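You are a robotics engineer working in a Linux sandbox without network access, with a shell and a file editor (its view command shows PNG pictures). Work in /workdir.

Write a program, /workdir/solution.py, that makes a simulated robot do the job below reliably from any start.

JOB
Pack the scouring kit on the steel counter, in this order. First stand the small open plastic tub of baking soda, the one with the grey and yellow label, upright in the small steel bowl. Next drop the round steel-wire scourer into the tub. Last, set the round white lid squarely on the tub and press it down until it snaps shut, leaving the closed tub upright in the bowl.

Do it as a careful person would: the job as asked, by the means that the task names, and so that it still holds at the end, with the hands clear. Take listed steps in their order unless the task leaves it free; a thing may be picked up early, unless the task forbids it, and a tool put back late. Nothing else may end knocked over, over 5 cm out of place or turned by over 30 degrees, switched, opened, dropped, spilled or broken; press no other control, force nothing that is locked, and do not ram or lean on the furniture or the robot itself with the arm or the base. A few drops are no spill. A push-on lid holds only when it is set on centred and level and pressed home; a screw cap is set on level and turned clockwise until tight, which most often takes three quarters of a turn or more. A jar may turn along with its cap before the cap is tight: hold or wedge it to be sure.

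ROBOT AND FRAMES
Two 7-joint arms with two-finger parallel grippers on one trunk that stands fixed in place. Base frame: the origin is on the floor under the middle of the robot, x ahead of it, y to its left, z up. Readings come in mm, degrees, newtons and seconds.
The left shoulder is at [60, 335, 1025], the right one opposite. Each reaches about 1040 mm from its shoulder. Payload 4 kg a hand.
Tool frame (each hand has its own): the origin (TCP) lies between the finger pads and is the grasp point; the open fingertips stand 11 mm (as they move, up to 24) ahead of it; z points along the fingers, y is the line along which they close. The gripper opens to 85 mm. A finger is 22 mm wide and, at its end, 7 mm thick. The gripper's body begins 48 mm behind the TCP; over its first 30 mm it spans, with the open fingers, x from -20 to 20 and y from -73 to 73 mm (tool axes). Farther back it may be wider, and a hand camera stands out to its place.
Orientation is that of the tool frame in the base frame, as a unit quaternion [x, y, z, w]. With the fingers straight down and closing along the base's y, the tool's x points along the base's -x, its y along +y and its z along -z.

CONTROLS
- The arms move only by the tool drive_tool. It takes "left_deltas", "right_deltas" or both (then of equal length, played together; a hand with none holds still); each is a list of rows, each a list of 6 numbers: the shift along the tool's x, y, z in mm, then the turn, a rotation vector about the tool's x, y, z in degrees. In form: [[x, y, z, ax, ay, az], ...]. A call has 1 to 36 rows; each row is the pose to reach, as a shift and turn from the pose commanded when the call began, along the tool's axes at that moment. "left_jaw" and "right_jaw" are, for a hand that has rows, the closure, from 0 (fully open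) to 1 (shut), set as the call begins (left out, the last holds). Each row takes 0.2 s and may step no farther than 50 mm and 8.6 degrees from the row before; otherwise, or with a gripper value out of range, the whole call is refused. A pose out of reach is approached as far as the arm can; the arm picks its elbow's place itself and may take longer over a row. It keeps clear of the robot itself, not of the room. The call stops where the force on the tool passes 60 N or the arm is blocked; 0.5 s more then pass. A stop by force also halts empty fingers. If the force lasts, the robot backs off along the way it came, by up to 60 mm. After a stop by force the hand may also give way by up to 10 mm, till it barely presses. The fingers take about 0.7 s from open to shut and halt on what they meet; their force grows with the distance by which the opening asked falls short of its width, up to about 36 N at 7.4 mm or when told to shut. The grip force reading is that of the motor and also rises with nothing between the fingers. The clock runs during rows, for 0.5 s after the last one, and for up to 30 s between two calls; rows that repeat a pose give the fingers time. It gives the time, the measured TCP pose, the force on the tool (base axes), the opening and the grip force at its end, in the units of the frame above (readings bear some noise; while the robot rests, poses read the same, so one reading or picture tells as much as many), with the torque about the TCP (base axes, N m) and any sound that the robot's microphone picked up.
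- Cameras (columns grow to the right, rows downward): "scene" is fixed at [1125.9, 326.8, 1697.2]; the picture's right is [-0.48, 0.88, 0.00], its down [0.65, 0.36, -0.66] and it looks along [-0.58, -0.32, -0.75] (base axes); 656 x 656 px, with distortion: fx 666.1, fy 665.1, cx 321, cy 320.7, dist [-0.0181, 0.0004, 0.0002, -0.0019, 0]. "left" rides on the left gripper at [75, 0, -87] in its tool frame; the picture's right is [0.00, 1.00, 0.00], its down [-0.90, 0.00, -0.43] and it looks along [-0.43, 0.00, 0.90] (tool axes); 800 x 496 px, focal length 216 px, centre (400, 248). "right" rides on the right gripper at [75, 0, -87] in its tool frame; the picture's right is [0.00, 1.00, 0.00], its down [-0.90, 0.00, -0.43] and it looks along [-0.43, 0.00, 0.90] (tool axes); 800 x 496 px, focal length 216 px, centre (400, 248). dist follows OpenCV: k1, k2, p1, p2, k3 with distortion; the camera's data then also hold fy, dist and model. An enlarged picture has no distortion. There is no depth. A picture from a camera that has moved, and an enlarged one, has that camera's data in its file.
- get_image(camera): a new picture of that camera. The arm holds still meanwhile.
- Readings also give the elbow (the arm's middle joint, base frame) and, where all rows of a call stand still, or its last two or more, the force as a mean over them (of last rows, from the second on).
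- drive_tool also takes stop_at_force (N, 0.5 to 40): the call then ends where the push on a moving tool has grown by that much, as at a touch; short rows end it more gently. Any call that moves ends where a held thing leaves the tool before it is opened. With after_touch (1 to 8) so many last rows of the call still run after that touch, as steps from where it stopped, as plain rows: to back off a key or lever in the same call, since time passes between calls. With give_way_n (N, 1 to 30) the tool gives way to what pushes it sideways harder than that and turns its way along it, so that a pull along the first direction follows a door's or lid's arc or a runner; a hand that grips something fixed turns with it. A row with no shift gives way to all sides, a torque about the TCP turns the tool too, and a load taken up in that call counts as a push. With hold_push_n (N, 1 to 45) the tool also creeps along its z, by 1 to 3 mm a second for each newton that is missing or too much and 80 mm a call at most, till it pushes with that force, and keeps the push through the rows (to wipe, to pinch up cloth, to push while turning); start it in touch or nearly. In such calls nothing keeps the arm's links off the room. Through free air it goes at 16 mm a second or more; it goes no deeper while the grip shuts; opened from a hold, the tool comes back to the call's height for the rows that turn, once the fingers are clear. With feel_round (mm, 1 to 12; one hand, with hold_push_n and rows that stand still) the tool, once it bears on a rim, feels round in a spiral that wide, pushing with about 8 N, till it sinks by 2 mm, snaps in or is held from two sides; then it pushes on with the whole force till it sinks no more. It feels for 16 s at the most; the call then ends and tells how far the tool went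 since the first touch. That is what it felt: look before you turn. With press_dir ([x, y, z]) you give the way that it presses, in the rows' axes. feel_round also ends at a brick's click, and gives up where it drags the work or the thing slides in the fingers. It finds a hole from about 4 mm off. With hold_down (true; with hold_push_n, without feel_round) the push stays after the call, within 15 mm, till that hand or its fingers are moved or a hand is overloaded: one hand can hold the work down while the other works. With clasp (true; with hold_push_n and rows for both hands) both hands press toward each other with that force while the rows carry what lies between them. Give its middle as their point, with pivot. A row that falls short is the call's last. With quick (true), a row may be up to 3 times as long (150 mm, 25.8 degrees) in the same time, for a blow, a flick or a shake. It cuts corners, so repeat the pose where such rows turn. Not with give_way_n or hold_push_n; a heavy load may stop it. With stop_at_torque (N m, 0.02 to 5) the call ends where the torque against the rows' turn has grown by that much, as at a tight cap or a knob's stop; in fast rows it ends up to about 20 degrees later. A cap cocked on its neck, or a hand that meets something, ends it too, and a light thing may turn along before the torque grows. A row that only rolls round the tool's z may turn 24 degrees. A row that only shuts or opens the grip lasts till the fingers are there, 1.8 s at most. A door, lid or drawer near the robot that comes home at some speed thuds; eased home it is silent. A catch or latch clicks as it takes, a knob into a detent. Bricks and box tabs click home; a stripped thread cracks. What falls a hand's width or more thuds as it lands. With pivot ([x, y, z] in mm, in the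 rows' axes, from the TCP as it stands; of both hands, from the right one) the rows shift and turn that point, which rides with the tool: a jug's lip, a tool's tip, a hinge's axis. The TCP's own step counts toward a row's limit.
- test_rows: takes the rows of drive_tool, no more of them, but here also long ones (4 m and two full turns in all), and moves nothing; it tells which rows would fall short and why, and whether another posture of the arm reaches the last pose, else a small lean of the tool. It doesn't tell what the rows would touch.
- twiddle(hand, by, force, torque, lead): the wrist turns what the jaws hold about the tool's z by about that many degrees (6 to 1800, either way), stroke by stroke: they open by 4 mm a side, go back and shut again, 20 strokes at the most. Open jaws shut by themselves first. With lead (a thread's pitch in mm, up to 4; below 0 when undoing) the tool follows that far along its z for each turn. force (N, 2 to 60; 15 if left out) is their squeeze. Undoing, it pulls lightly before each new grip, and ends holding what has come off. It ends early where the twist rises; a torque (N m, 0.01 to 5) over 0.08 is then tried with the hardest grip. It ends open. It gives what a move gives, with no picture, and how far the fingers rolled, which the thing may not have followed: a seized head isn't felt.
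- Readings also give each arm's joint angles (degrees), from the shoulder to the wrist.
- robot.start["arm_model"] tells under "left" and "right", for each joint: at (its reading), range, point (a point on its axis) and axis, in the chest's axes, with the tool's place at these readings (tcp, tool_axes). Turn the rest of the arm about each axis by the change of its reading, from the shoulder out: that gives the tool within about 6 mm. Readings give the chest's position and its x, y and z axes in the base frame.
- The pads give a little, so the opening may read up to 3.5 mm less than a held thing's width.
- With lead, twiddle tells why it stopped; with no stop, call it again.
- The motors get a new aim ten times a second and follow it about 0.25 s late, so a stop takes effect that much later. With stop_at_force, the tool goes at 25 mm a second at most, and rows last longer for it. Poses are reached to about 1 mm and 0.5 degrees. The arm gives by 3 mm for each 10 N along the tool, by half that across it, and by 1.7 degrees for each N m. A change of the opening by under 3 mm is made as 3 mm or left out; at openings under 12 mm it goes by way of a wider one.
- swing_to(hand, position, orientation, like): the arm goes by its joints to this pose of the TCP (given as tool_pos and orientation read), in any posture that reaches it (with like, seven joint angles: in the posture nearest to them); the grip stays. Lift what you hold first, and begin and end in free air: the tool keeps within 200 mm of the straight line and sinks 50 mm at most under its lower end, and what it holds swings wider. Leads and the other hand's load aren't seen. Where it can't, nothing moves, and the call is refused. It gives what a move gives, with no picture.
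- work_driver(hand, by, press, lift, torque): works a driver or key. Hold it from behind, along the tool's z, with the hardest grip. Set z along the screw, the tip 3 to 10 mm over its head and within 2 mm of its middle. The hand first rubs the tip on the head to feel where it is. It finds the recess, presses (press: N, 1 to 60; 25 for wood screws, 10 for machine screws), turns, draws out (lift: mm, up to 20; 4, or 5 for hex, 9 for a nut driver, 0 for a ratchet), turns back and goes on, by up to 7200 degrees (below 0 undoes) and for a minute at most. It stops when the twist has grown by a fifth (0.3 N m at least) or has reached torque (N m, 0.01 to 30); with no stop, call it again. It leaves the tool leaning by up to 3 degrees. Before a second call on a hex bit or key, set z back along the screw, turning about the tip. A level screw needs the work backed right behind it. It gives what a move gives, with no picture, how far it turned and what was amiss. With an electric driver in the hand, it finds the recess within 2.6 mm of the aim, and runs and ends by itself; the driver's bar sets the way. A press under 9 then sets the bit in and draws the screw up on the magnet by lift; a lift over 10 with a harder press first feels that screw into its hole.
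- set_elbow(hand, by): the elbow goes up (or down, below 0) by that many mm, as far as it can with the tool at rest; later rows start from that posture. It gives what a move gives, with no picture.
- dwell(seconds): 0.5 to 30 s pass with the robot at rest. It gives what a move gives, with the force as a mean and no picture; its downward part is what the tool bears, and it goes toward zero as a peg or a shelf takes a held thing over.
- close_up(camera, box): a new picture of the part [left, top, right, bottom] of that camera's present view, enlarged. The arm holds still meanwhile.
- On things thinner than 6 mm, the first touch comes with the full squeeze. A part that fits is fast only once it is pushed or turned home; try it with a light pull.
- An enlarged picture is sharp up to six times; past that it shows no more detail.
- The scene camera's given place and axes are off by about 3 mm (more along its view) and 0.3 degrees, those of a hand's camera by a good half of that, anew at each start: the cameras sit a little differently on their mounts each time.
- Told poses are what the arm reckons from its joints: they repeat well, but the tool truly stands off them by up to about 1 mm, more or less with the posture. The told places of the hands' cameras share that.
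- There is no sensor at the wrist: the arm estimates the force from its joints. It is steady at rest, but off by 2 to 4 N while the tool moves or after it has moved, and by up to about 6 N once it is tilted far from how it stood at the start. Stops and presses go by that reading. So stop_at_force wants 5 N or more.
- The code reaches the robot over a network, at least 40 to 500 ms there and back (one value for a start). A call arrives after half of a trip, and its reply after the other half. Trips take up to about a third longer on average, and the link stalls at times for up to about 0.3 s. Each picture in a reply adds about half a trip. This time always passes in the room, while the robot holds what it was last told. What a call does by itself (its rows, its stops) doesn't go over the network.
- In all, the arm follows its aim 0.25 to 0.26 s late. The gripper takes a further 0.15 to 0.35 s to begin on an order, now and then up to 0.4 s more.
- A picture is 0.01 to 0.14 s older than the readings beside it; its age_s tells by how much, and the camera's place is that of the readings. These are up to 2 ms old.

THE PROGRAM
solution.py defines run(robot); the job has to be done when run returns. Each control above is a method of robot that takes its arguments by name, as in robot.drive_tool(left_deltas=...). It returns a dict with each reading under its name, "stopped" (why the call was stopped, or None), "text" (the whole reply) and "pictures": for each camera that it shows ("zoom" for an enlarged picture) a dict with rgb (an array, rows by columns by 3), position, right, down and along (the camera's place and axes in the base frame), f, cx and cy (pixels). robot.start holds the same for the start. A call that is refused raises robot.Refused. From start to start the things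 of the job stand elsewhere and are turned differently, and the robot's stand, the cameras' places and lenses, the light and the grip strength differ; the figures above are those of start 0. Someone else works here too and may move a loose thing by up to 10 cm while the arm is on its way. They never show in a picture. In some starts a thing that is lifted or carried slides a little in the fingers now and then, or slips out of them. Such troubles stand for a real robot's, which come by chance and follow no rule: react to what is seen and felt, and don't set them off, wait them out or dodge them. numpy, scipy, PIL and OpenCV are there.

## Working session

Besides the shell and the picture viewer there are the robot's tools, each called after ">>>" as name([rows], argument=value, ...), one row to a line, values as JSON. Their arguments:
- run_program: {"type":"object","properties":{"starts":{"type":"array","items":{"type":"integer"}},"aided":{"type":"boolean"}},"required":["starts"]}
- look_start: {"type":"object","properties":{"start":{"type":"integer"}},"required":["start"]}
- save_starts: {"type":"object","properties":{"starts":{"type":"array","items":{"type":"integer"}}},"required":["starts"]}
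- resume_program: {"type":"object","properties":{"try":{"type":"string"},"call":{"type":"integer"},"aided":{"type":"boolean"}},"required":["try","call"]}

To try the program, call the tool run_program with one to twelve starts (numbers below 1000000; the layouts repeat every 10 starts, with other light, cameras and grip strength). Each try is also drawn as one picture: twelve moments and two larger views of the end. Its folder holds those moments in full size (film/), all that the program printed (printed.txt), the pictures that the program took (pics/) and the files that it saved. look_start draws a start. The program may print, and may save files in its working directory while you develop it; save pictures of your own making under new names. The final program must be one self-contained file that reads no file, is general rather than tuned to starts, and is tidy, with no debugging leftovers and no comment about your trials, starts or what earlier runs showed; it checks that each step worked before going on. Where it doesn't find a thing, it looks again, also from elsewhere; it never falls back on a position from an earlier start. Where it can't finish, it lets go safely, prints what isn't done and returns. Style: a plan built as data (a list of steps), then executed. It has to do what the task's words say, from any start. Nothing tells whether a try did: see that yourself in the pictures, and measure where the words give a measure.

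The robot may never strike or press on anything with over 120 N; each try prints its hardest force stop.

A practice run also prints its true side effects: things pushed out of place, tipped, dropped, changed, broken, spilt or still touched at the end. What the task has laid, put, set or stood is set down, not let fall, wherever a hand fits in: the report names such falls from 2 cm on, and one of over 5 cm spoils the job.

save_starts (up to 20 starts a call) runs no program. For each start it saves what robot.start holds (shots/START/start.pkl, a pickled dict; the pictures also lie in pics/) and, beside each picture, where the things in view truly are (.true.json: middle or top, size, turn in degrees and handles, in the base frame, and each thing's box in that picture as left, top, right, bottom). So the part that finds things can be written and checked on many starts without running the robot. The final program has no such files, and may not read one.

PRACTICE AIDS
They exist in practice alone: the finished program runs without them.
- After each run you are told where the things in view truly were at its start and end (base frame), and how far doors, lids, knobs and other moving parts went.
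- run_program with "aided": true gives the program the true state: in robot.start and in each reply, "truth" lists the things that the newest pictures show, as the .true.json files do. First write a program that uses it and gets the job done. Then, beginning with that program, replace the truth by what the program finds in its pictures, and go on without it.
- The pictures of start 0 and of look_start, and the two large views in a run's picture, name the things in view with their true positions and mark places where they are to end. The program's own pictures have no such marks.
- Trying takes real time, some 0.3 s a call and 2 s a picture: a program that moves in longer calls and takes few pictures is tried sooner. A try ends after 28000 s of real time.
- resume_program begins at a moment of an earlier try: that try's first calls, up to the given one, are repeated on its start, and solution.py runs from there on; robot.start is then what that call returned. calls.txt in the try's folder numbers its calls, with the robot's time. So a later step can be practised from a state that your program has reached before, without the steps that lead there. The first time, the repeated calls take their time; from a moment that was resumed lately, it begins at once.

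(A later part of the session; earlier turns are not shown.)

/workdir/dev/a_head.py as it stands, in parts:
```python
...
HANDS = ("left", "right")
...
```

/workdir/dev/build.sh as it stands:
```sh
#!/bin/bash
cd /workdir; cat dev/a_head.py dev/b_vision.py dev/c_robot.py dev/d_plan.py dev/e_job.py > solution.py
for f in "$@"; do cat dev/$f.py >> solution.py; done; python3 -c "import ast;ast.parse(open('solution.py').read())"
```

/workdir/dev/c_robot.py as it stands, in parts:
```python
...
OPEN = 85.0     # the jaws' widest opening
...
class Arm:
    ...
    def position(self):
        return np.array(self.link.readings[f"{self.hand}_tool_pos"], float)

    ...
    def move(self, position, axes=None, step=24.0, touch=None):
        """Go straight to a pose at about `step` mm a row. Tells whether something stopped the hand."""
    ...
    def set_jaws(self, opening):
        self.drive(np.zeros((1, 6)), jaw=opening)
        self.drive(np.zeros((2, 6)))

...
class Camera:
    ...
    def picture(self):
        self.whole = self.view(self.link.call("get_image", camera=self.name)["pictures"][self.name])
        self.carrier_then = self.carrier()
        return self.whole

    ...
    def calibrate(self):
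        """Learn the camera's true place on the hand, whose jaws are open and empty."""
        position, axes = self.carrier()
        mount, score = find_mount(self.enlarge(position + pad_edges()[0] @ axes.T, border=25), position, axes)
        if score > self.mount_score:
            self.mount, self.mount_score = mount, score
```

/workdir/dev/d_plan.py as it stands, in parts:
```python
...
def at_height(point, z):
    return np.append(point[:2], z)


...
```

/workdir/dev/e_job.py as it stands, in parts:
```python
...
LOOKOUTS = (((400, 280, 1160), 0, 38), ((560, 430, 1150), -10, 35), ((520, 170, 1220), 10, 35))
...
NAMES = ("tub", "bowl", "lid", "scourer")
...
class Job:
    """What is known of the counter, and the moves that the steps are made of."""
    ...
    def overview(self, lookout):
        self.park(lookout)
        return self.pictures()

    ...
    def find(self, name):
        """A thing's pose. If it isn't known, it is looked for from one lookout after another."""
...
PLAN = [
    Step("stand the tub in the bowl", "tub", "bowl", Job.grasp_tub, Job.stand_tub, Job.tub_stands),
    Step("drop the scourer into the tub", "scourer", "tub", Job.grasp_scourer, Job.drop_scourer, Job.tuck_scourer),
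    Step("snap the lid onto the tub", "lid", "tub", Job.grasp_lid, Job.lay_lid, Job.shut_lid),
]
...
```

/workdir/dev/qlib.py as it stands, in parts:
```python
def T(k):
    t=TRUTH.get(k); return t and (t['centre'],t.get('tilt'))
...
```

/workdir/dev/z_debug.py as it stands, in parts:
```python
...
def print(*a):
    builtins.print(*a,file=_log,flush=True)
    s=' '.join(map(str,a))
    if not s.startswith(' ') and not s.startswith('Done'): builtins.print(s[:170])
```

```bash
cd /workdir && cat dev/b_vision.py && cat dev/z_debug.py
```

```text
# --------------------------------------------------------------------------- pictures

SPOKES = 120     # directions in which a ring is looked for


class View:
    """A picture with its camera; reads brightness and colour at points of the room."""

    def __init__(self, picture):
        self.eye = np.array(picture["position"], float)
        self.axes = np.array([picture["right"], picture["down"], picture["along"]], float)
        self.focal = np.array([picture["f"], picture.get("fy", picture["f"])], float)
        self.middle = np.array([picture["cx"], picture["cy"]], float)
        self.dist = picture.get("dist", np.zeros(5))
        logs = np.log(picture["rgb"].astype(np.float32) + 12)
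        self.size = np.array(logs.shape[1::-1])
        self.bright = logs.mean(axis=2)
        self.tan = (logs[..., 0] + logs[..., 1]) / 2 - logs[..., 2] - abs(logs[..., 0] - logs[..., 1])

    def pixels(self, points):
        local = (points - self.eye) @ self.axes.T
        x, y = np.moveaxis(local[..., :2] / np.maximum(local[..., 2:], 1.0), -1, 0)
        k1, k2, p1, p2, _ = self.dist
        r2 = np.minimum(x * x + y * y, 4.0)
        radial = 1 + k1 * r2 + k2 * r2 * r2
        bent = np.stack([x * radial + 2 * p1 * x * y + p2 * (r2 + 2 * x * x),
                         y * radial + 2 * p2 * x * y + p1 * (r2 + 2 * y * y)], axis=-1)
        return bent * self.focal + self.middle

    def grain(self, point):
        """The width that a pixel has at a point."""
        return max((point - self.eye) @ self.axes[2], 1.0) / self.focal[0]

    def meet(self, sights, point, normal):
        """Where sight lines meet a plane."""
        return self.eye + sights * ((point - self.eye) @ normal / (sights @ normal))[..., None]

    def read(self, image, points):
        """Values of an image at a grid of points; NaN outside the picture."""
        where = np.clip(self.pixels(points) - 0.5, -9, 9999).astype(np.float32)
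        return cv2.remap(image, where, None, cv2.INTER_LINEAR, borderValue=np.nan)


def level_grid(xs, ys, z):
    return np.stack(np.broadcast_arrays(xs[:, None], ys[None, :], z), axis=-1)


def blurred(image, width):
    return cv2.GaussianBlur(image, (0, 0), width)


def filtered(image, kernel):
    return cv2.filter2D(image.astype(np.float32), -1, (kernel / np.abs(kernel).sum()).astype(np.float32))


def polar(radius, cell):
    """Distance and direction of each cell of a square kernel."""
    steps = np.arange(-int(radius / cell) - 3, int(radius / cell) + 4) * cell
    x, y = np.meshgrid(steps, steps, indexing="ij")
    return np.hypot(x, y), np.arctan2(y, x)


def circle_map(image, radius, cell, bright_inside):
    """For each cell, how well the image's edges follow a circle round it (1 at best)."""
    image = blurred(image, 0.7)
    slope = np.nan_to_num(np.gradient(image, axis=0) + 1j * np.gradient(image, axis=1))
    slope /= np.hypot(abs(slope), 0.015)
    r, phi = polar(radius, cell)
    band = np.exp(-0.5 * ((r - radius) / (0.6 * cell)) ** 2)
    slope, phi = (-slope, phi) if bright_inside else (slope ** 2, 2 * phi)
    return 2 / np.pi * (filtered(slope.real, band * np.cos(phi)) + filtered(slope.imag, band * np.sin(phi)))


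def likeness(view, kind, xs, ys, ground):
    """For each place of a grid, how much the view looks as if the thing stood there."""
    shape, cell = SHAPES[kind], xs[1] - xs[0]
    if kind in ("scourer", "fallen tub"):
        image = view.read(view.bright, level_grid(xs, ys, ground + 0.55 * shape.height))
        gap = 8 if kind == "scourer" else 22
        r, _ = polar(shape.radius + gap + 12, cell)
        rough = np.minimum(np.nan_to_num(np.hypot(*np.gradient(image))), 0.2) / 0.2
        inner = filtered(rough, (r > 12) & (r < shape.radius - 3))
        outer = filtered(rough, (r > shape.radius + gap) & (r < shape.radius + gap + 12))
        dark = circle_map(-image, shape.radius, cell, True) if kind == "scourer" else 0.0
        return 0.6 * (inner - outer) + 0.5 * dark
    ring = shape.outline
    grid = level_grid(xs, ys, ground + shape.height - ring.drop)
    image = view.read(view.bright, grid)
    score = circle_map(image * ring.sign, ring.radius, cell, ring.order == 1)
    if kind == "tub":
        r, _ = polar(shape.radius, cell)
        tan = np.nan_to_num(view.read(view.tan, grid)) > np.median(view.tan) + 0.15
        score *= 0.4 + np.minimum(3 * filtered(tan, r < shape.radius - 3), 0.6)
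    return score


def candidates(views, kind, ground, taken=(), cell=2.5, count=4):
    """The likeliest places of a thing that stands at the given height, clear of the `taken` ones, best first."""
    xs, ys = np.arange(250, 1150, cell), np.arange(-750, 750, cell)
    maps = [cv2.dilate(likeness(view, kind, xs, ys, ground), np.ones((3, 3))) for view in views]
    score = blurred(np.sum(np.maximum(maps, 0) ** 2, axis=0), 1.0)
    for thing in taken:
        score[np.hypot(xs[:, None] - thing.top[0], ys[None, :] - thing.top[1]) < SHAPES[thing.kind].radius + 28] = 0
    found = []
    for _ in range(count):
        i, j = np.unravel_index(score.argmax(), score.shape)
        found.append(replace(resting(kind, np.array([xs[i], ys[j], ground])), support=score[i, j]))
        score[np.hypot(xs[:, None] - xs[i], ys[None, :] - ys[j]) < 25] = 0
    return found


def counter_height(views):
    """Roughly, the height at which the round things line up best in all views."""
    def agreement(z):
        return sum(candidates(views, kind, z, cell=4.0, count=1)[0].support for kind in ("tub", "bowl", "lid"))
    return max(np.arange(690.0, 931.0, 12.0), key=agreement)


def through_mouth(view, thing, sights):
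    """Which sight lines pass in through a thing's open top."""
    passes = view.meet(sights, thing.top, thing.axis)
    return np.linalg.norm(passes - thing.top, axis=-1) < SHAPES[thing.kind].radius - 4


def trace(view, thing, ring, reach):
    """Sight lines to the points of a ring that show within `reach` of where it is expected."""
    centre = thing.top - ring.drop * thing.axis
    step = max(0.6 * view.grain(centre), 0.1)
    half = int((1.5 * reach + 2 + 3 * ring.width) / step)
    offsets = np.arange(-half, half + 1) * step
    fine = spokes(thing.axis, 5 * SPOKES)
    points = centre + (ring.radius + offsets)[None, :, None] * fine[:, None, :]
    profiles = view.read(getattr(view, ring.shade), points).reshape(SPOKES, 5, -1).mean(axis=1)
    width = max(1.8, max(min(reach / 4, 1.2), ring.width) / step)
    response = np.nan_to_num(gaussian_filter1d(profiles, width, order=ring.order, mode="nearest"))
    response = np.maximum(-ring.sign * response * width ** ring.order, 0)
    floor = 0.004 + 2 * np.percentile(response, 60, axis=1, keepdims=True)
    votes = response / (response + 2 * floor)

    shifts = np.linspace(-reach, reach, 2 * int(min(reach / (width * step), 14)) + 3)
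    trials = np.array(list(product(shifts, shifts, shifts[abs(shifts) <= reach / 3])))
    phi = (np.arange(SPOKES) + 0.4) * 2 * np.pi / SPOKES
    paths = trials @ np.array([np.cos(phi), np.sin(phi), np.ones(SPOKES)]) / step + len(offsets) // 2
    paths = np.clip(np.round(paths).astype(int), 1, len(offsets) - 2)
    rows = np.arange(SPOKES)
    path = paths[votes[rows, paths].sum(axis=1).argmax()]

    near = abs(np.arange(len(offsets)) - path[:, None]) <= 1.2 * width + (shifts[1] - shifts[0]) / step / 2
    peak = np.clip((response * near).argmax(axis=1), 1, len(offsets) - 2)
    before, at, after = (response[rows, peak + k] for k in (-1, 0, 1))
    good = (at > floor[:, 0]) & (at > before) & (at >= after)
    radii = ring.radius + offsets[peak] + step * (after - before) / np.maximum(2 * (2 * at - before - after), 1e-9)
    sights = centre + radii[:, None] * fine[2::5] - view.eye
    return sights[good & through_mouth(view, thing, sights)] if ring in SHAPES[thing.kind].inner else sights[good]


def fit_rings(view, guess, reach=12.0, lean=0.05):
    """Refine a round thing's pose, whose place may be off by `reach` and its axis by `lean`."""
    shape = SHAPES[guess.kind]
    start = np.append(guess.top, guess.axis[:2] / guess.axis[2])
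    slack = np.array([10.0, np.radians(lean), np.radians(lean)])

    def posed(pose):
        return Thing(guess.kind, pose[:3].copy(), unit(np.append(pose[3:], 1.0)))

    def misses(pose, traces):
        thing, parts = posed(pose), []
        for ring, sights in traces:
            centre = thing.top - ring.drop * thing.axis
            parts.append(np.linalg.norm(view.meet(sights, centre, thing.axis) - centre, axis=1) - ring.radius)
        return np.concatenate(parts) / (shape.blur + 0.5 * view.grain(guess.top))

    def softened(pose, traces):
        miss = misses(pose, traces)
        return np.concatenate([miss / np.sqrt(1 + miss * miss / 2), (pose[2:] - start[2:]) / slack])

    def settled(pose):
        for span, rings in ((reach, shape.rings[:1]), (2.5, shape.rings[:1]), (1.0, shape.rings + shape.inner)):
            traces = [(ring, trace(view, posed(pose), ring, span + ring.drop * slack[1])) for ring in rings]
            pose = least_squares(softened, pose, x_scale=[1, 1, 1, 0.02, 0.02], args=(traces,)).x
        hits = np.sum(abs(misses(pose, traces[:len(shape.rings)])) < 1.5)
        return replace(posed(pose), support=float(hits / (SPOKES * len(shape.rings))))

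    fits = []
    for nearer in (0.0, 0.05, -0.05):
        fits.append(settled(start + np.append(nearer * (view.eye - guess.top), [0, 0])))
        if fits[-1].support > 0.9:
            break
    return max(fits, key=lambda fit: fit.support)


def bare_powder(view, tub):
    """The share of the powder's surface in sight that nothing covers."""
    radii = np.arange(3.0, POWDER.radius - 2)
    points = tub.top - POWDER.drop * tub.axis + radii[:, None, None] * spokes(tub.axis, SPOKES)
    tan = view.read(blurred(view.tan, 1.5), points) > np.median(view.tan) + 0.12
    weights = radii[:, None] * through_mouth(view, tub, points - view.eye)
    return float((tan * weights).sum() / max(weights.sum(), 1.0))


def fit_scourer(view, guess, **_):
    """Centre a guess on the patch of tangled fine lines; support is how much of the scourer that fills."""
    shape, cell = SHAPES["scourer"], 0.5
    span = np.arange(-75, 75.1, cell)
    grid = level_grid(guess.top[0] + span, guess.top[1] + span, guess.top[2] - 0.45 * shape.height)
    image = np.log(np.exp(view.read(view.bright, grid)) + 40)
    detail = np.nan_to_num(blurred(image, 0.9) - blurred(image, 2.2))
    slope = np.gradient(detail, axis=0) + 1j * np.gradient(detail, axis=1)
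    way = slope**2 / (abs(slope) + 1e-6)
    tangle = blurred(abs(slope), 4) - np.hypot(blurred(way.real, 4), blurred(way.imag, 4))
    wiry = np.clip((tangle - 0.005) / 0.004, 0, 1)
    r, _ = polar(shape.radius + 14, cell)
    score = (filtered(wiry, (r > 12) & (r < shape.radius))
             - 0.7 * filtered(wiry, (r > shape.radius + 4) & (r < shape.radius + 14)))
    i, j = np.unravel_index(blurred(score, 6).argmax(), score.shape)
    return Thing("scourer", np.append(grid[i, j, :2], guess.top[2]), support=float(score[i, j]))


def fallen_edges(view, tub):
    """Points on a fallen tub's edges in sight, the way across each edge, and to which side it gets brighter."""
    rings, sight, edges = SHAPES[tub.kind].rings, view.eye - tub.middle, []
    for ring, outward in zip(rings, (1, 0, 0, -1)):
        for spoke in spokes(tub.axis, 48):
            point = tub.top - ring.drop * tub.axis + ring.radius * spoke
            if unit(view.eye - point) @ spoke > 0.15 or outward * (view.eye - point) @ tub.axis > 0:
                edges.append((point, np.cross(spoke, tub.axis), ring.sign))
    towards = sight - sight @ tub.axis * tub.axis
    graze = min(rings[1].radius / np.linalg.norm(towards), 1.0)
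    for side, share in product((1, -1), np.linspace(0, 1, 18)):
        spoke = graze * unit(towards) + side * np.sqrt(1 - graze**2) * np.cross(tub.axis, unit(towards))
        radius, drop = (np.interp(share, [0, 1], [getattr(r, key) for r in rings[1:3]]) for key in ("radius", "drop"))
        edges.append((tub.top - drop * tub.axis + radius * spoke, tub.axis, 0))
    return (np.array(column) for column in zip(*edges))


def fit_fallen(view, guess, **_):
    """Try places and headings round a guess for a tub on its side; support is how well its edges show."""
    middle, azimuth, reach, turn = guess.middle, 0.0, 33.0, 180.0
    for cell in (3.0, 1.0, 0.4):
        width = max(0.5 * cell + 0.3, 1.0 * view.grain(middle)) / view.grain(middle)
        down, right = np.gradient(blurred(view.bright, width) * width)
        span = np.arange(-reach, reach + cell / 2, cell)
        shifts, fits = level_grid(span, span, 0.0).reshape(-1, 3), []
        for trial in azimuth + np.arange(-turn, turn + cell, 2 * cell):
            points, ways, signs = fallen_edges(view, fallen_tub(middle, trial))
            across = 1j * unit(view.pixels(points + ways) - view.pixels(points)) @ [1, 1j]
            grid = points + shifts[:, None]
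            slope = np.nan_to_num(view.read(right, grid) + 1j * view.read(down, grid)) / across
            slope /= np.hypot(abs(slope), 0.012)
            scores = np.where(signs, signs * slope.real, (slope * slope).real).mean(axis=1)
            fits.append((scores.max(), trial, middle + shifts[scores.argmax()]))
        support, azimuth, middle = max(fits, key=lambda fit: fit[0])
        reach, turn = 1.2 * cell, 2 * cell
    return replace(fallen_tub(middle, azimuth), support=float(support))


def fit_upturned(view, guess, **_):
    """The faint rim tells its distance poorly, so the lid is taken to lie at the height guessed."""
    lid = fit_rings(view, guess)
    return replace(lid, top=view.meet(lid.top - view.eye, guess.top, UP))


def fit(kind):
    return {"scourer": fit_scourer, "fallen tub": fit_fallen, "upturned lid": fit_upturned}.get(kind, fit_rings)


def pad_edges():
    """Points (tool frame) on the edges of the open finger pads, and on which side each is brighter."""
    runs = (((-11.0, 42.5, -20.0), (-11.0, 42.5, 5.0), -1),     # lower edge
            ((-6.0, 42.5, 11.0), (7.0, 42.5, 11.0), -1),        # tip
            ((11.0, 44.0, -20.0), (11.0, 44.0, 5.0), +1))       # where the rubber meets the metal
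    points = np.concatenate([np.linspace(start, end, 12) for start, end, _ in runs])
    signs = np.repeat([sign for *_, sign in runs], 12)
    return np.concatenate([points, points * [1, -1, 1]]), np.concatenate([signs, -signs])


def find_mount(view, position, axes):
    """From the open pads, where a hand camera truly sits (tool frame), and how well the pads showed."""
    points, signs = pad_edges()
    shift = np.zeros(3)
    for reach, steps, width in ((9.0, 19, 4.0), (1.5, 13, 2.0), (0.4, 9, 1.5)):
        slope = np.gradient(blurred(view.bright, width), axis=1) * width
        trials = shift + np.array(list(product(np.linspace(-reach, reach, steps), repeat=3)))
        rise = signs * np.nan_to_num(view.read(slope, position + (points - trials[:, None]) @ axes.T))
        scores = (rise / (abs(rise) + 0.08)).mean(axis=1)
        shift = trials[scores.argmax()]
    return (view.eye - position) @ axes + shift, scores.max()


# ---------------- dev only
np.set_printoptions(precision=1, suppress=True, linewidth=170)
_N = {'baking soda tub': 'tub', 'small steel bowl': 'bowl', 'steel scourer': 'scourer', 'lid': 'lid'}
_N0=dict(_N)
TRUTH = {}; _N['tub/cap']='lid'; _n = [0]; _last=[None]
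_call = Link.call
def _dcall(self, control, **a):
    r = _call(self, control, **a); _n[0] += 1
    for t in r.get('truth') or []:
        if t['name'] in _N: TRUTH[_N[t['name']]] = t
    if control == 'drive_tool' and (r.get('stopped') or r.get('heard') or 'hold_push_n' in a):
        h = 'left' if 'left_deltas' in a else 'right'
        print(f'   [{_n[0]}] stop', r[h + '_tool_pos'], 'F', r[h + '_contact_force'], 'w', r[h + '_grip_width'], r[h + '_grip_force'], str(r.get('stopped')).split('hand): ')[-1][:200 if 'hold_push_n' in a else 40], r.get('heard') or '')
    return r
Link.call = _dcall
def _tr(kind):
    t = TRUTH.get(kind.split()[-1])
    return None if not t else (np.array(t['centre'], float), t.get('tilt'), t.get('top_z'))
def _rep(fit):
    def w(view, guess, **s):
        f = fit(view, guess, **s); t = _tr(guess.kind); mid = (f.top + f.foot) / 2
        print(f'   [{_n[0]}] see {guess.kind} {f.support:.2f}', mid, 'lean', np.degrees(f.axis[:2]) if f.lean<45 else round(bearing(f.axis)), *(('err', mid - t[0], 'tilt', t[1], t[2] or '') if t else ()))
        return f
    return w
fit_rings=_rep(fit_rings); fit_scourer=_rep(fit_scourer); fit_fallen=_rep(fit_fallen)
def _wrap(name, after):
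    fn = getattr(Job, name)
    def w(self, *a, **k):
        r = fn(self, *a, **k); after(self, *a); return r
    setattr(Job, name, w)
def _st(self, *a): r=self.route; print(f' [{_n[0]}] route', r.taking.arm.hand, np.array([r.taking.azimuth, r.taking.tilt, r.taking.roll]), np.array([r.giving.azimuth, r.giving.tilt, r.giving.roll]), 'cost', round(r.cost,1), 'ground', round(self.ground, 1))
_wrap('choose', _st)
_cf=Arm.can_follow
def _dcf(self,p):
    r=_cf(self,p)
    if not r: print('unreachable',self.hand,self.link.readings['text'][:120])
    return r
Arm.can_follow=_dcf
_sb=Job.see_bowl
def _dsb(self): print('   see_bowl'); _sb(self)
Job.see_bowl=_dsb
_wrap('see_load', lambda s: print('     load', s.load.top @ s.arm.axes.T @ np.array([heading(s.stance.azimuth), s.stance.axes[:,1], UP]).T, 'w', s.arm.width, 'gf', s.link.readings[s.arm.hand + '_grip_force']))

_wrap('square_lid', lambda s,l,t: print('squared: off',l.top-t.top,'tilt',np.degrees(l.axis-t.axis)[:2]))
_wrap('press_lid', lambda s,l,f: print(' pressed' if f==36 else 'pressed',f,'tip off',s.arm.position+s.arm.axes@SHUT_TIP-l.top))
_cj=Job.close_jaws
def _dcj(s,g):
    s.arm.set_jaws(g.closing); w=s.arm.width; print(' ' if w>=g.width else 'pinch',w,s.link.readings[s.arm.hand+'_grip_force'],TRUTH.get('lid',{}).get('yaw'),s.stance.azimuth); return _cj(s,g)
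Job.close_jaws=_dcj
_wrap('let_go', lambda s: print('     let go w',s.arm.width))
_cal=Camera.calibrate
def _dcal(self): _cal(self); print('   mount',self.name,self.mount,round(float(self.mount_score),2))
Camera.calibrate=_dcal
_bp=bare_powder
def bare_powder(v,t):
    r=_bp(v,t); print('   bare',round(r,2),TRUTH.get('scourer',{}).get('centre'),TRUTH.get('scourer',{}).get('top_z')); return r
_fin=Job.finish
def _dfin(self):
    _fin(self); self.cameras['scene'].picture(); print('END snap',self.link.heard('snap'),*[(k,TRUTH[k]['centre'],TRUTH[k].get('tilt')) for k in ('tub','bowl','lid') if k in TRUTH])
Job.finish=_dfin
import builtins
_log=open('log.txt','w')
def print(*a):
    builtins.print(*a,file=_log,flush=True)
    s=' '.join(map(str,a))
    if not s.startswith(' ') and not s.startswith('Done'): builtins.print(s[:170])
```

```bash
cd /workdir && dev/build.sh z_debug && wc -l solution.py && cat dev/qlib.py && cat dev/mont.py && cat dev/ed.py
```

```text
1340 solution.py
def T(k):
    t=TRUTH.get(k); return t and (t['centre'],t.get('tilt'))
def setup(robot,hand,az,tilt,mount,ground=804.):
    job=Job(robot); job.ground=ground; arm=job.arms[HANDS.index(hand)]; job.stance=Stance(arm,az,tilt)
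    job.camera.mount=np.array(mount); job.camera.picture(); return job
def state(job,tag):
    r=job.link.readings; h=job.arm.hand
    print(tag,job.arm.position,'F',r[h+'_contact_force'],'w',job.arm.width,r[h+'_grip_force'],job.link.sounds[-1:],'|',str(r.get('stopped'))[-60:])
def rel(job,tag,lid,tub):
    if not lid: print(tag,'unseen',T('lid')); return
    B=np.array([heading(job.stance.azimuth),job.stance.axes[:,1],UP])
    print(tag,'off',B@(lid.top-tub.top),'tilt',np.degrees(B@(lid.axis-tub.axis))[:2],'sup',round(lid.support,2),T('lid'),T('tub'),T('bowl'))
import sys,glob,numpy as np
from PIL import Image, ImageDraw
def mont(fs,out='v.png',cols=3,w=600):
    ims=[]
    for f in fs:
        im=Image.open(f).convert('RGB') if isinstance(f,str) else Image.fromarray(f)
        im=im.resize((w,int(im.height*w/im.width)),Image.LANCZOS)
        if isinstance(f,str): ImageDraw.Draw(im).text((3,3),f[-28:],fill=(255,255,0))
        ims.append(im)
    rows=[ims[i:i+cols] for i in range(0,len(ims),cols)]
    H=sum(max(i.height for i in r) for r in rows)
    M=Image.new('RGB',(cols*w,H)); y=0
    for r in rows:
        for k,i in enumerate(r): M.paste(i,(k*w,y))
        y+=max(i.height for i in r)
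    M.save(out)
if __name__=='__main__':
    mont(sys.argv[3:],cols=int(sys.argv[1]),w=int(sys.argv[2]))
def edit(p,*pairs):
    p='/workdir/dev/'+p; s=open(p).read()
    for a,b in pairs:
        assert s.count(a)==1,(s.count(a),a)
        s=s.replace(a,b)
    open(p,'w').write(s)
```

>>> run_program(starts=[36,37,39,33], aided=true)

```text
start 36: the program ran to its end; ended at 230 s after 139 calls; force stops 0; side effects: none; picture: runs/034_start36/film.png
truly, at the start (base frame, mm): baking soda tub middle [968.0, -35.0, 847.0], turned -25.0 degrees; small steel bowl middle [771.0, 132.0, 839.0], turned -29.0 degrees; steel scourer middle [814.0, -54.0, 822.0], turned 29.0 degrees
truly, at the end (base frame, mm): baking soda tub middle [770.0, 131.0, 853.0], turned -2.0 degrees; small steel bowl middle [770.0, 132.0, 839.0], turned -28.0 degrees; steel scourer middle [766.0, 130.0, 851.0]
END snap True ('tub', [770.0, 131.0, 853.0], 2) ('bowl', [770.0, 132.0, 839.0], 0) ('lid', [769.0, 130.0, 895.0], 2)

start 37: the program ran to its end; ended at 248 s after 161 calls; force stops 0; side effects: none; picture: runs/034_start37/film.png
truly, at the start (base frame, mm): baking soda tub middle [827.0, -165.0, 847.0], turned 49.0 degrees; small steel bowl middle [798.0, 170.0, 839.0], turned -80.0 degrees; steel scourer middle [741.0, -327.0, 822.0], turned -34.0 degrees
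truly, at the end (base frame, mm): baking soda tub middle [791.0, 172.0, 853.0], turned 72.0 degrees; small steel bowl middle [791.0, 172.0, 839.0], turned -80.0 degrees; steel scourer middle [791.0, 172.0, 858.0]
Trying again to drop the scourer into the tub: the scourer is not where it was.
END snap True ('tub', [791.0, 172.0, 853.0], 0) ('bowl', [791.0, 172.0, 839.0], 0) ('lid', [791.0, 172.0, 895.0], 0)

start 39: the program ran to its end; ended at 264 s after 163 calls; force stops 0; side effects: none; picture: runs/034_start39/film.png
truly, at the start (base frame, mm): baking soda tub middle [731.0, -91.0, 847.0], turned -61.0 degrees; small steel bowl middle [928.0, 161.0, 839.0], turned 102.0 degrees; steel scourer middle [853.0, -106.0, 822.0], turned -32.0 degrees
truly, at the end (base frame, mm): baking soda tub middle [924.0, 161.0, 853.0], turned -38.0 degrees; small steel bowl middle [924.0, 161.0, 839.0], turned 102.0 degrees; steel scourer middle [921.0, 162.0, 849.0]
Trying again to drop the scourer into the tub: the scourer is not where it was.
END snap True ('tub', [924.0, 161.0, 853.0], 0) ('bowl', [924.0, 161.0, 839.0], 0) ('lid', [924.0, 162.0, 895.0], 0)

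start 33: the program ran to its end; ended at 213 s after 140 calls; force stops 0; side effects: none; picture: runs/034_start33/film.png
truly, at the start (base frame, mm): baking soda tub middle [654.0, -219.0, 847.0], turned -14.0 degrees; small steel bowl middle [810.0, 90.0, 839.0], turned -25.0 degrees; steel scourer middle [670.0, -90.0, 822.0], turned 31.0 degrees; lid middle [513.0, 200.0, 809.0], turned -90.0 degrees
truly, at the end (base frame, mm): baking soda tub middle [805.0, 90.0, 853.0], turned 8.0 degrees; small steel bowl middle [805.0, 90.0, 839.0], turned -24.0 degrees; steel scourer middle [804.0, 89.0, 847.0]
END snap True ('tub', [805.0, 90.0, 853.0], 1) ('bowl', [805.0, 90.0, 839.0], 0) ('lid', [806.0, 91.0, 895.0], 1)
```

```bash
cd /workdir && cp -r dev/[a-e]_*.py dev/old/ && for s in 36 37 39 33; do echo == $s; grep -E "route|press|squared|stop|Trying|unreach" runs/034_start$s/log.txt | cut -c1-230; done
```

```text
== 36
 [14] route right [11.2 54.   0. ] [33.8 54.   0. ] cost 1.5 ground 804.8
   [43] stop [763.5, 128.2, 870.2] F [-0.6, 3.0, -1.1] w 82.5 28.7 the force on the tool changed by as much 
 [56] route left [-11.2  42.    0. ] [-11.2  42.    0. ] cost 0.7 ground 803.0
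 [93] route left [-11.2  60.    0. ] [-11.2  60.    0. ] cost 0.7 ground 803.0
 [124] route left [-11.2  25.    0. ] [-11.2  25.    0. ] cost 0.2 ground 803.2
   [131] stop [770.4, 129.8, 925.4] F [-9.1, 0.7, 28.9] w 0.0 19.5 None snap
 pressed 36 tip off [ 3.1 -1.2 -0.9]
== 37
 [14] route left [-33.8  50.    0. ] [-11.2  50.    0. ] cost 0.6 ground 806.1
   [42] stop [788.6, 171.3, 872.5] F [5.2, 1.7, 0.2] w 82.8 27.4 the force on the tool changed by as much 
 [55] route right [11.2 42.   0. ] [33.8 42.   0. ] cost 0.7 ground 804.0
Trying again to drop the scourer into the tub: the scourer is not where it was.
 [75] route right [11.2 42.   0. ] [33.8 42.   0. ] cost 0.7 ground 804.0
 [113] route right [56.2 60.   0. ] [33.8 60.   0. ] cost 1.1 ground 804.0
 [146] route left [-11.2  25.    0. ] [-11.2  25.    0. ] cost 0.1 ground 803.8
   [153] stop [792.8, 170.5, 925.7] F [-5.4, 0.7, 29.7] w 0.0 24.6 None snap
 pressed 36 tip off [ 3.5 -1.6 -0.5]
== 39
 [14] route left [-33.8  50.    0. ] [-11.2  50.    0. ] cost 0.6 ground 807.5
   [42] stop [921.2, 161.5, 872.6] F [-0.2, -2.1, -5.4] w 83.2 21.3 the force on the tool changed by as much 
 [53] route left [-33.8  42.    0. ] [-11.2  42.    0. ] cost 1.1 ground 804.5
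Trying again to drop the scourer into the tub: the scourer is not where it was.
 [73] route left [-33.8  42.    0. ] [-11.2  42.    0. ] cost 0.6 ground 804.5
 [113] route right [33.8 60.   0. ] [33.8 60.   0. ] cost 1.4 ground 804.5
 [147] route left [-11.2  40.    0. ] [-11.2  40.    0. ] cost 3.3 ground 803.3
   [155] stop [920.4, 160.9, 925.3] F [-1.0, -2.5, -2.7] w 0.0 15.3 the arm was blocked; the commanded pose is now the measured one snap
 pressed 36 tip off [ 5.1 -1.6 -0.5]
== 33
 [14] route left [-33.8  50.    0. ] [-11.2  50.    0. ] cost 0.9 ground 805.9
   [42] stop [803.4, 90.9, 871.7] F [3.5, 0.3, 1.9] w 83.7 29.6 the force on the tool changed by as much 
 [55] route right [33.8 42.   0. ] [33.8 42.   0. ] cost 0.7 ground 803.4
 [92] route right [33.8 60.   0. ] [33.8 60.   0. ] cost 1.1 ground 803.4
 [125] route left [-11.2  25.    0. ] [-11.2  25.    0. ] cost 0.2 ground 804.1
   [132] stop [806.0, 91.2, 925.4] F [-6.5, 2.5, 30.0] w 0.0 24.4 None snap
 pressed 36 tip off [ 2.2 -0.4 -0.8]
```

View /workdir/runs/034_start36/film.png

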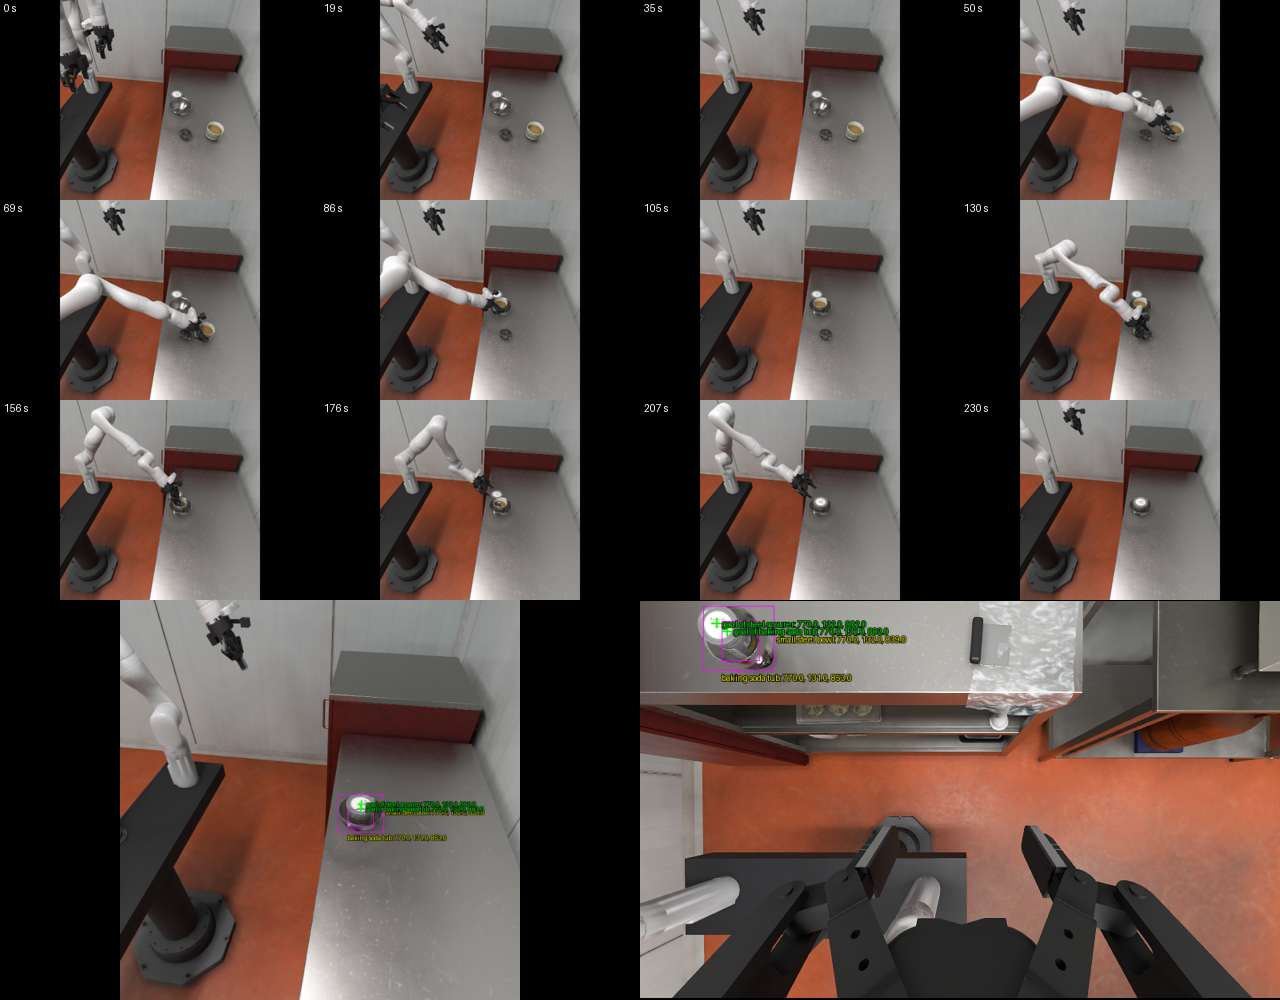

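```bash
cd /workdir && cat > dev/q8.py <<'E'
def _survey(self):
    self.ground=804.
    for arm in self.arms: arm.set_jaws(OPEN)
    for arm in self.arms:
        if arm.position[2]<1000: arm.move(at_height(arm.position,1020.))
    self.overview(LOOKOUTS[0])
    for h in HANDS: self.cameras[h].calibrate()
    for n in NAMES:
        if not (n=='scourer' and SKIP==2): self.find(n)
    del PLAN[:0]
Job.survey=_survey
_su=Job.set_upright
def _dsu(self,name,*a):
    _su(self,name,*a); self.cameras['scene'].picture(); print('righted',T(name))
Job.set_upright=_dsu
_run=run
def run(robot):
    del PLAN[:SKIP]; del PLAN[1:]
    _run(robot)
E
echo "SKIP=0" > dev/k0.py; echo "SKIP=2" > dev/k2.py; dev/build.sh z_debug qlib k0 q8; ls runs | tail -12
```

```text
030_start37
030_start38
030_start39
030_start40
030_start41
031_start39
032_start36
033_start36
034_start33
034_start36
034_start37
034_start39
```

>>> resume_program(try="028_start27", call=34, aided=true)

```text
start 27: the program ran to its end; ended at 1311 s after 845 calls; force stops 0; side effects: tub tipped; picture: runs/035_start27/film.png
truly, at the start (base frame, mm): baking soda tub middle [827.0, -165.0, 847.0], turned 49.0 degrees; small steel bowl middle [798.0, 170.0, 839.0], turned -80.0 degrees; steel scourer middle [741.0, -327.0, 822.0], turned -34.0 degrees; lid middle [624.0, 300.0, 809.0], turned -90.0 degrees
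truly, at the end (base frame, mm): baking soda tub middle [750.0, 93.0, 843.0], turned 57.0 degrees; small steel bowl middle [823.0, 188.0, 839.0], turned -78.0 degrees; steel scourer middle [741.0, -327.0, 822.0], turned -34.0 degrees
Setting the fallen tub right.
righted ([717.0, 64.0, 844.0], 86)
Setting the fallen tub right.
righted ([750.0, 93.0, 843.0], 86)
Setting the fallen tub right.
Trying again to stand the tub in the bowl: the tub is not where it was.
Setting the fallen tub right.
Trying again to stand the tub in the bowl: the tub is not where it was.
Setting the fallen tub right.
Trying again to stand the tub in the bowl: the tub is not where it was.
Setting the fallen tub right.
Trying again to stand the tub in the bowl: the tub is not where it was.
Setting the fallen tub right.
Trying again to stand the tub in the bowl: the tub is not where it was.
Setting the fallen tub right.
Trying again to stand the tub in the bowl: the tub is not where it was.
Setting the fallen tub right.
Trying again to stand the tub in the bowl: the tub is not where it was.
Setting the fallen tub right.
Trying again to stand the tub in the bowl: the tub is not where it was.
Setting the fallen tub right.
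Trying again to stand the tub in the bowl: the tub is not where it was.
Setting the fallen tub right.
Trying again to stand the tub in the bowl: the tub is not where it was.
Not done (too many tries): stand the tub in the bowl
END snap False ('tub', [750.0, 93.0, 843.0], 86) ('bowl', [823.0, 188.0, 839.0], 0) ('lid', [624.0, 300.0, 809.0], 0)
```

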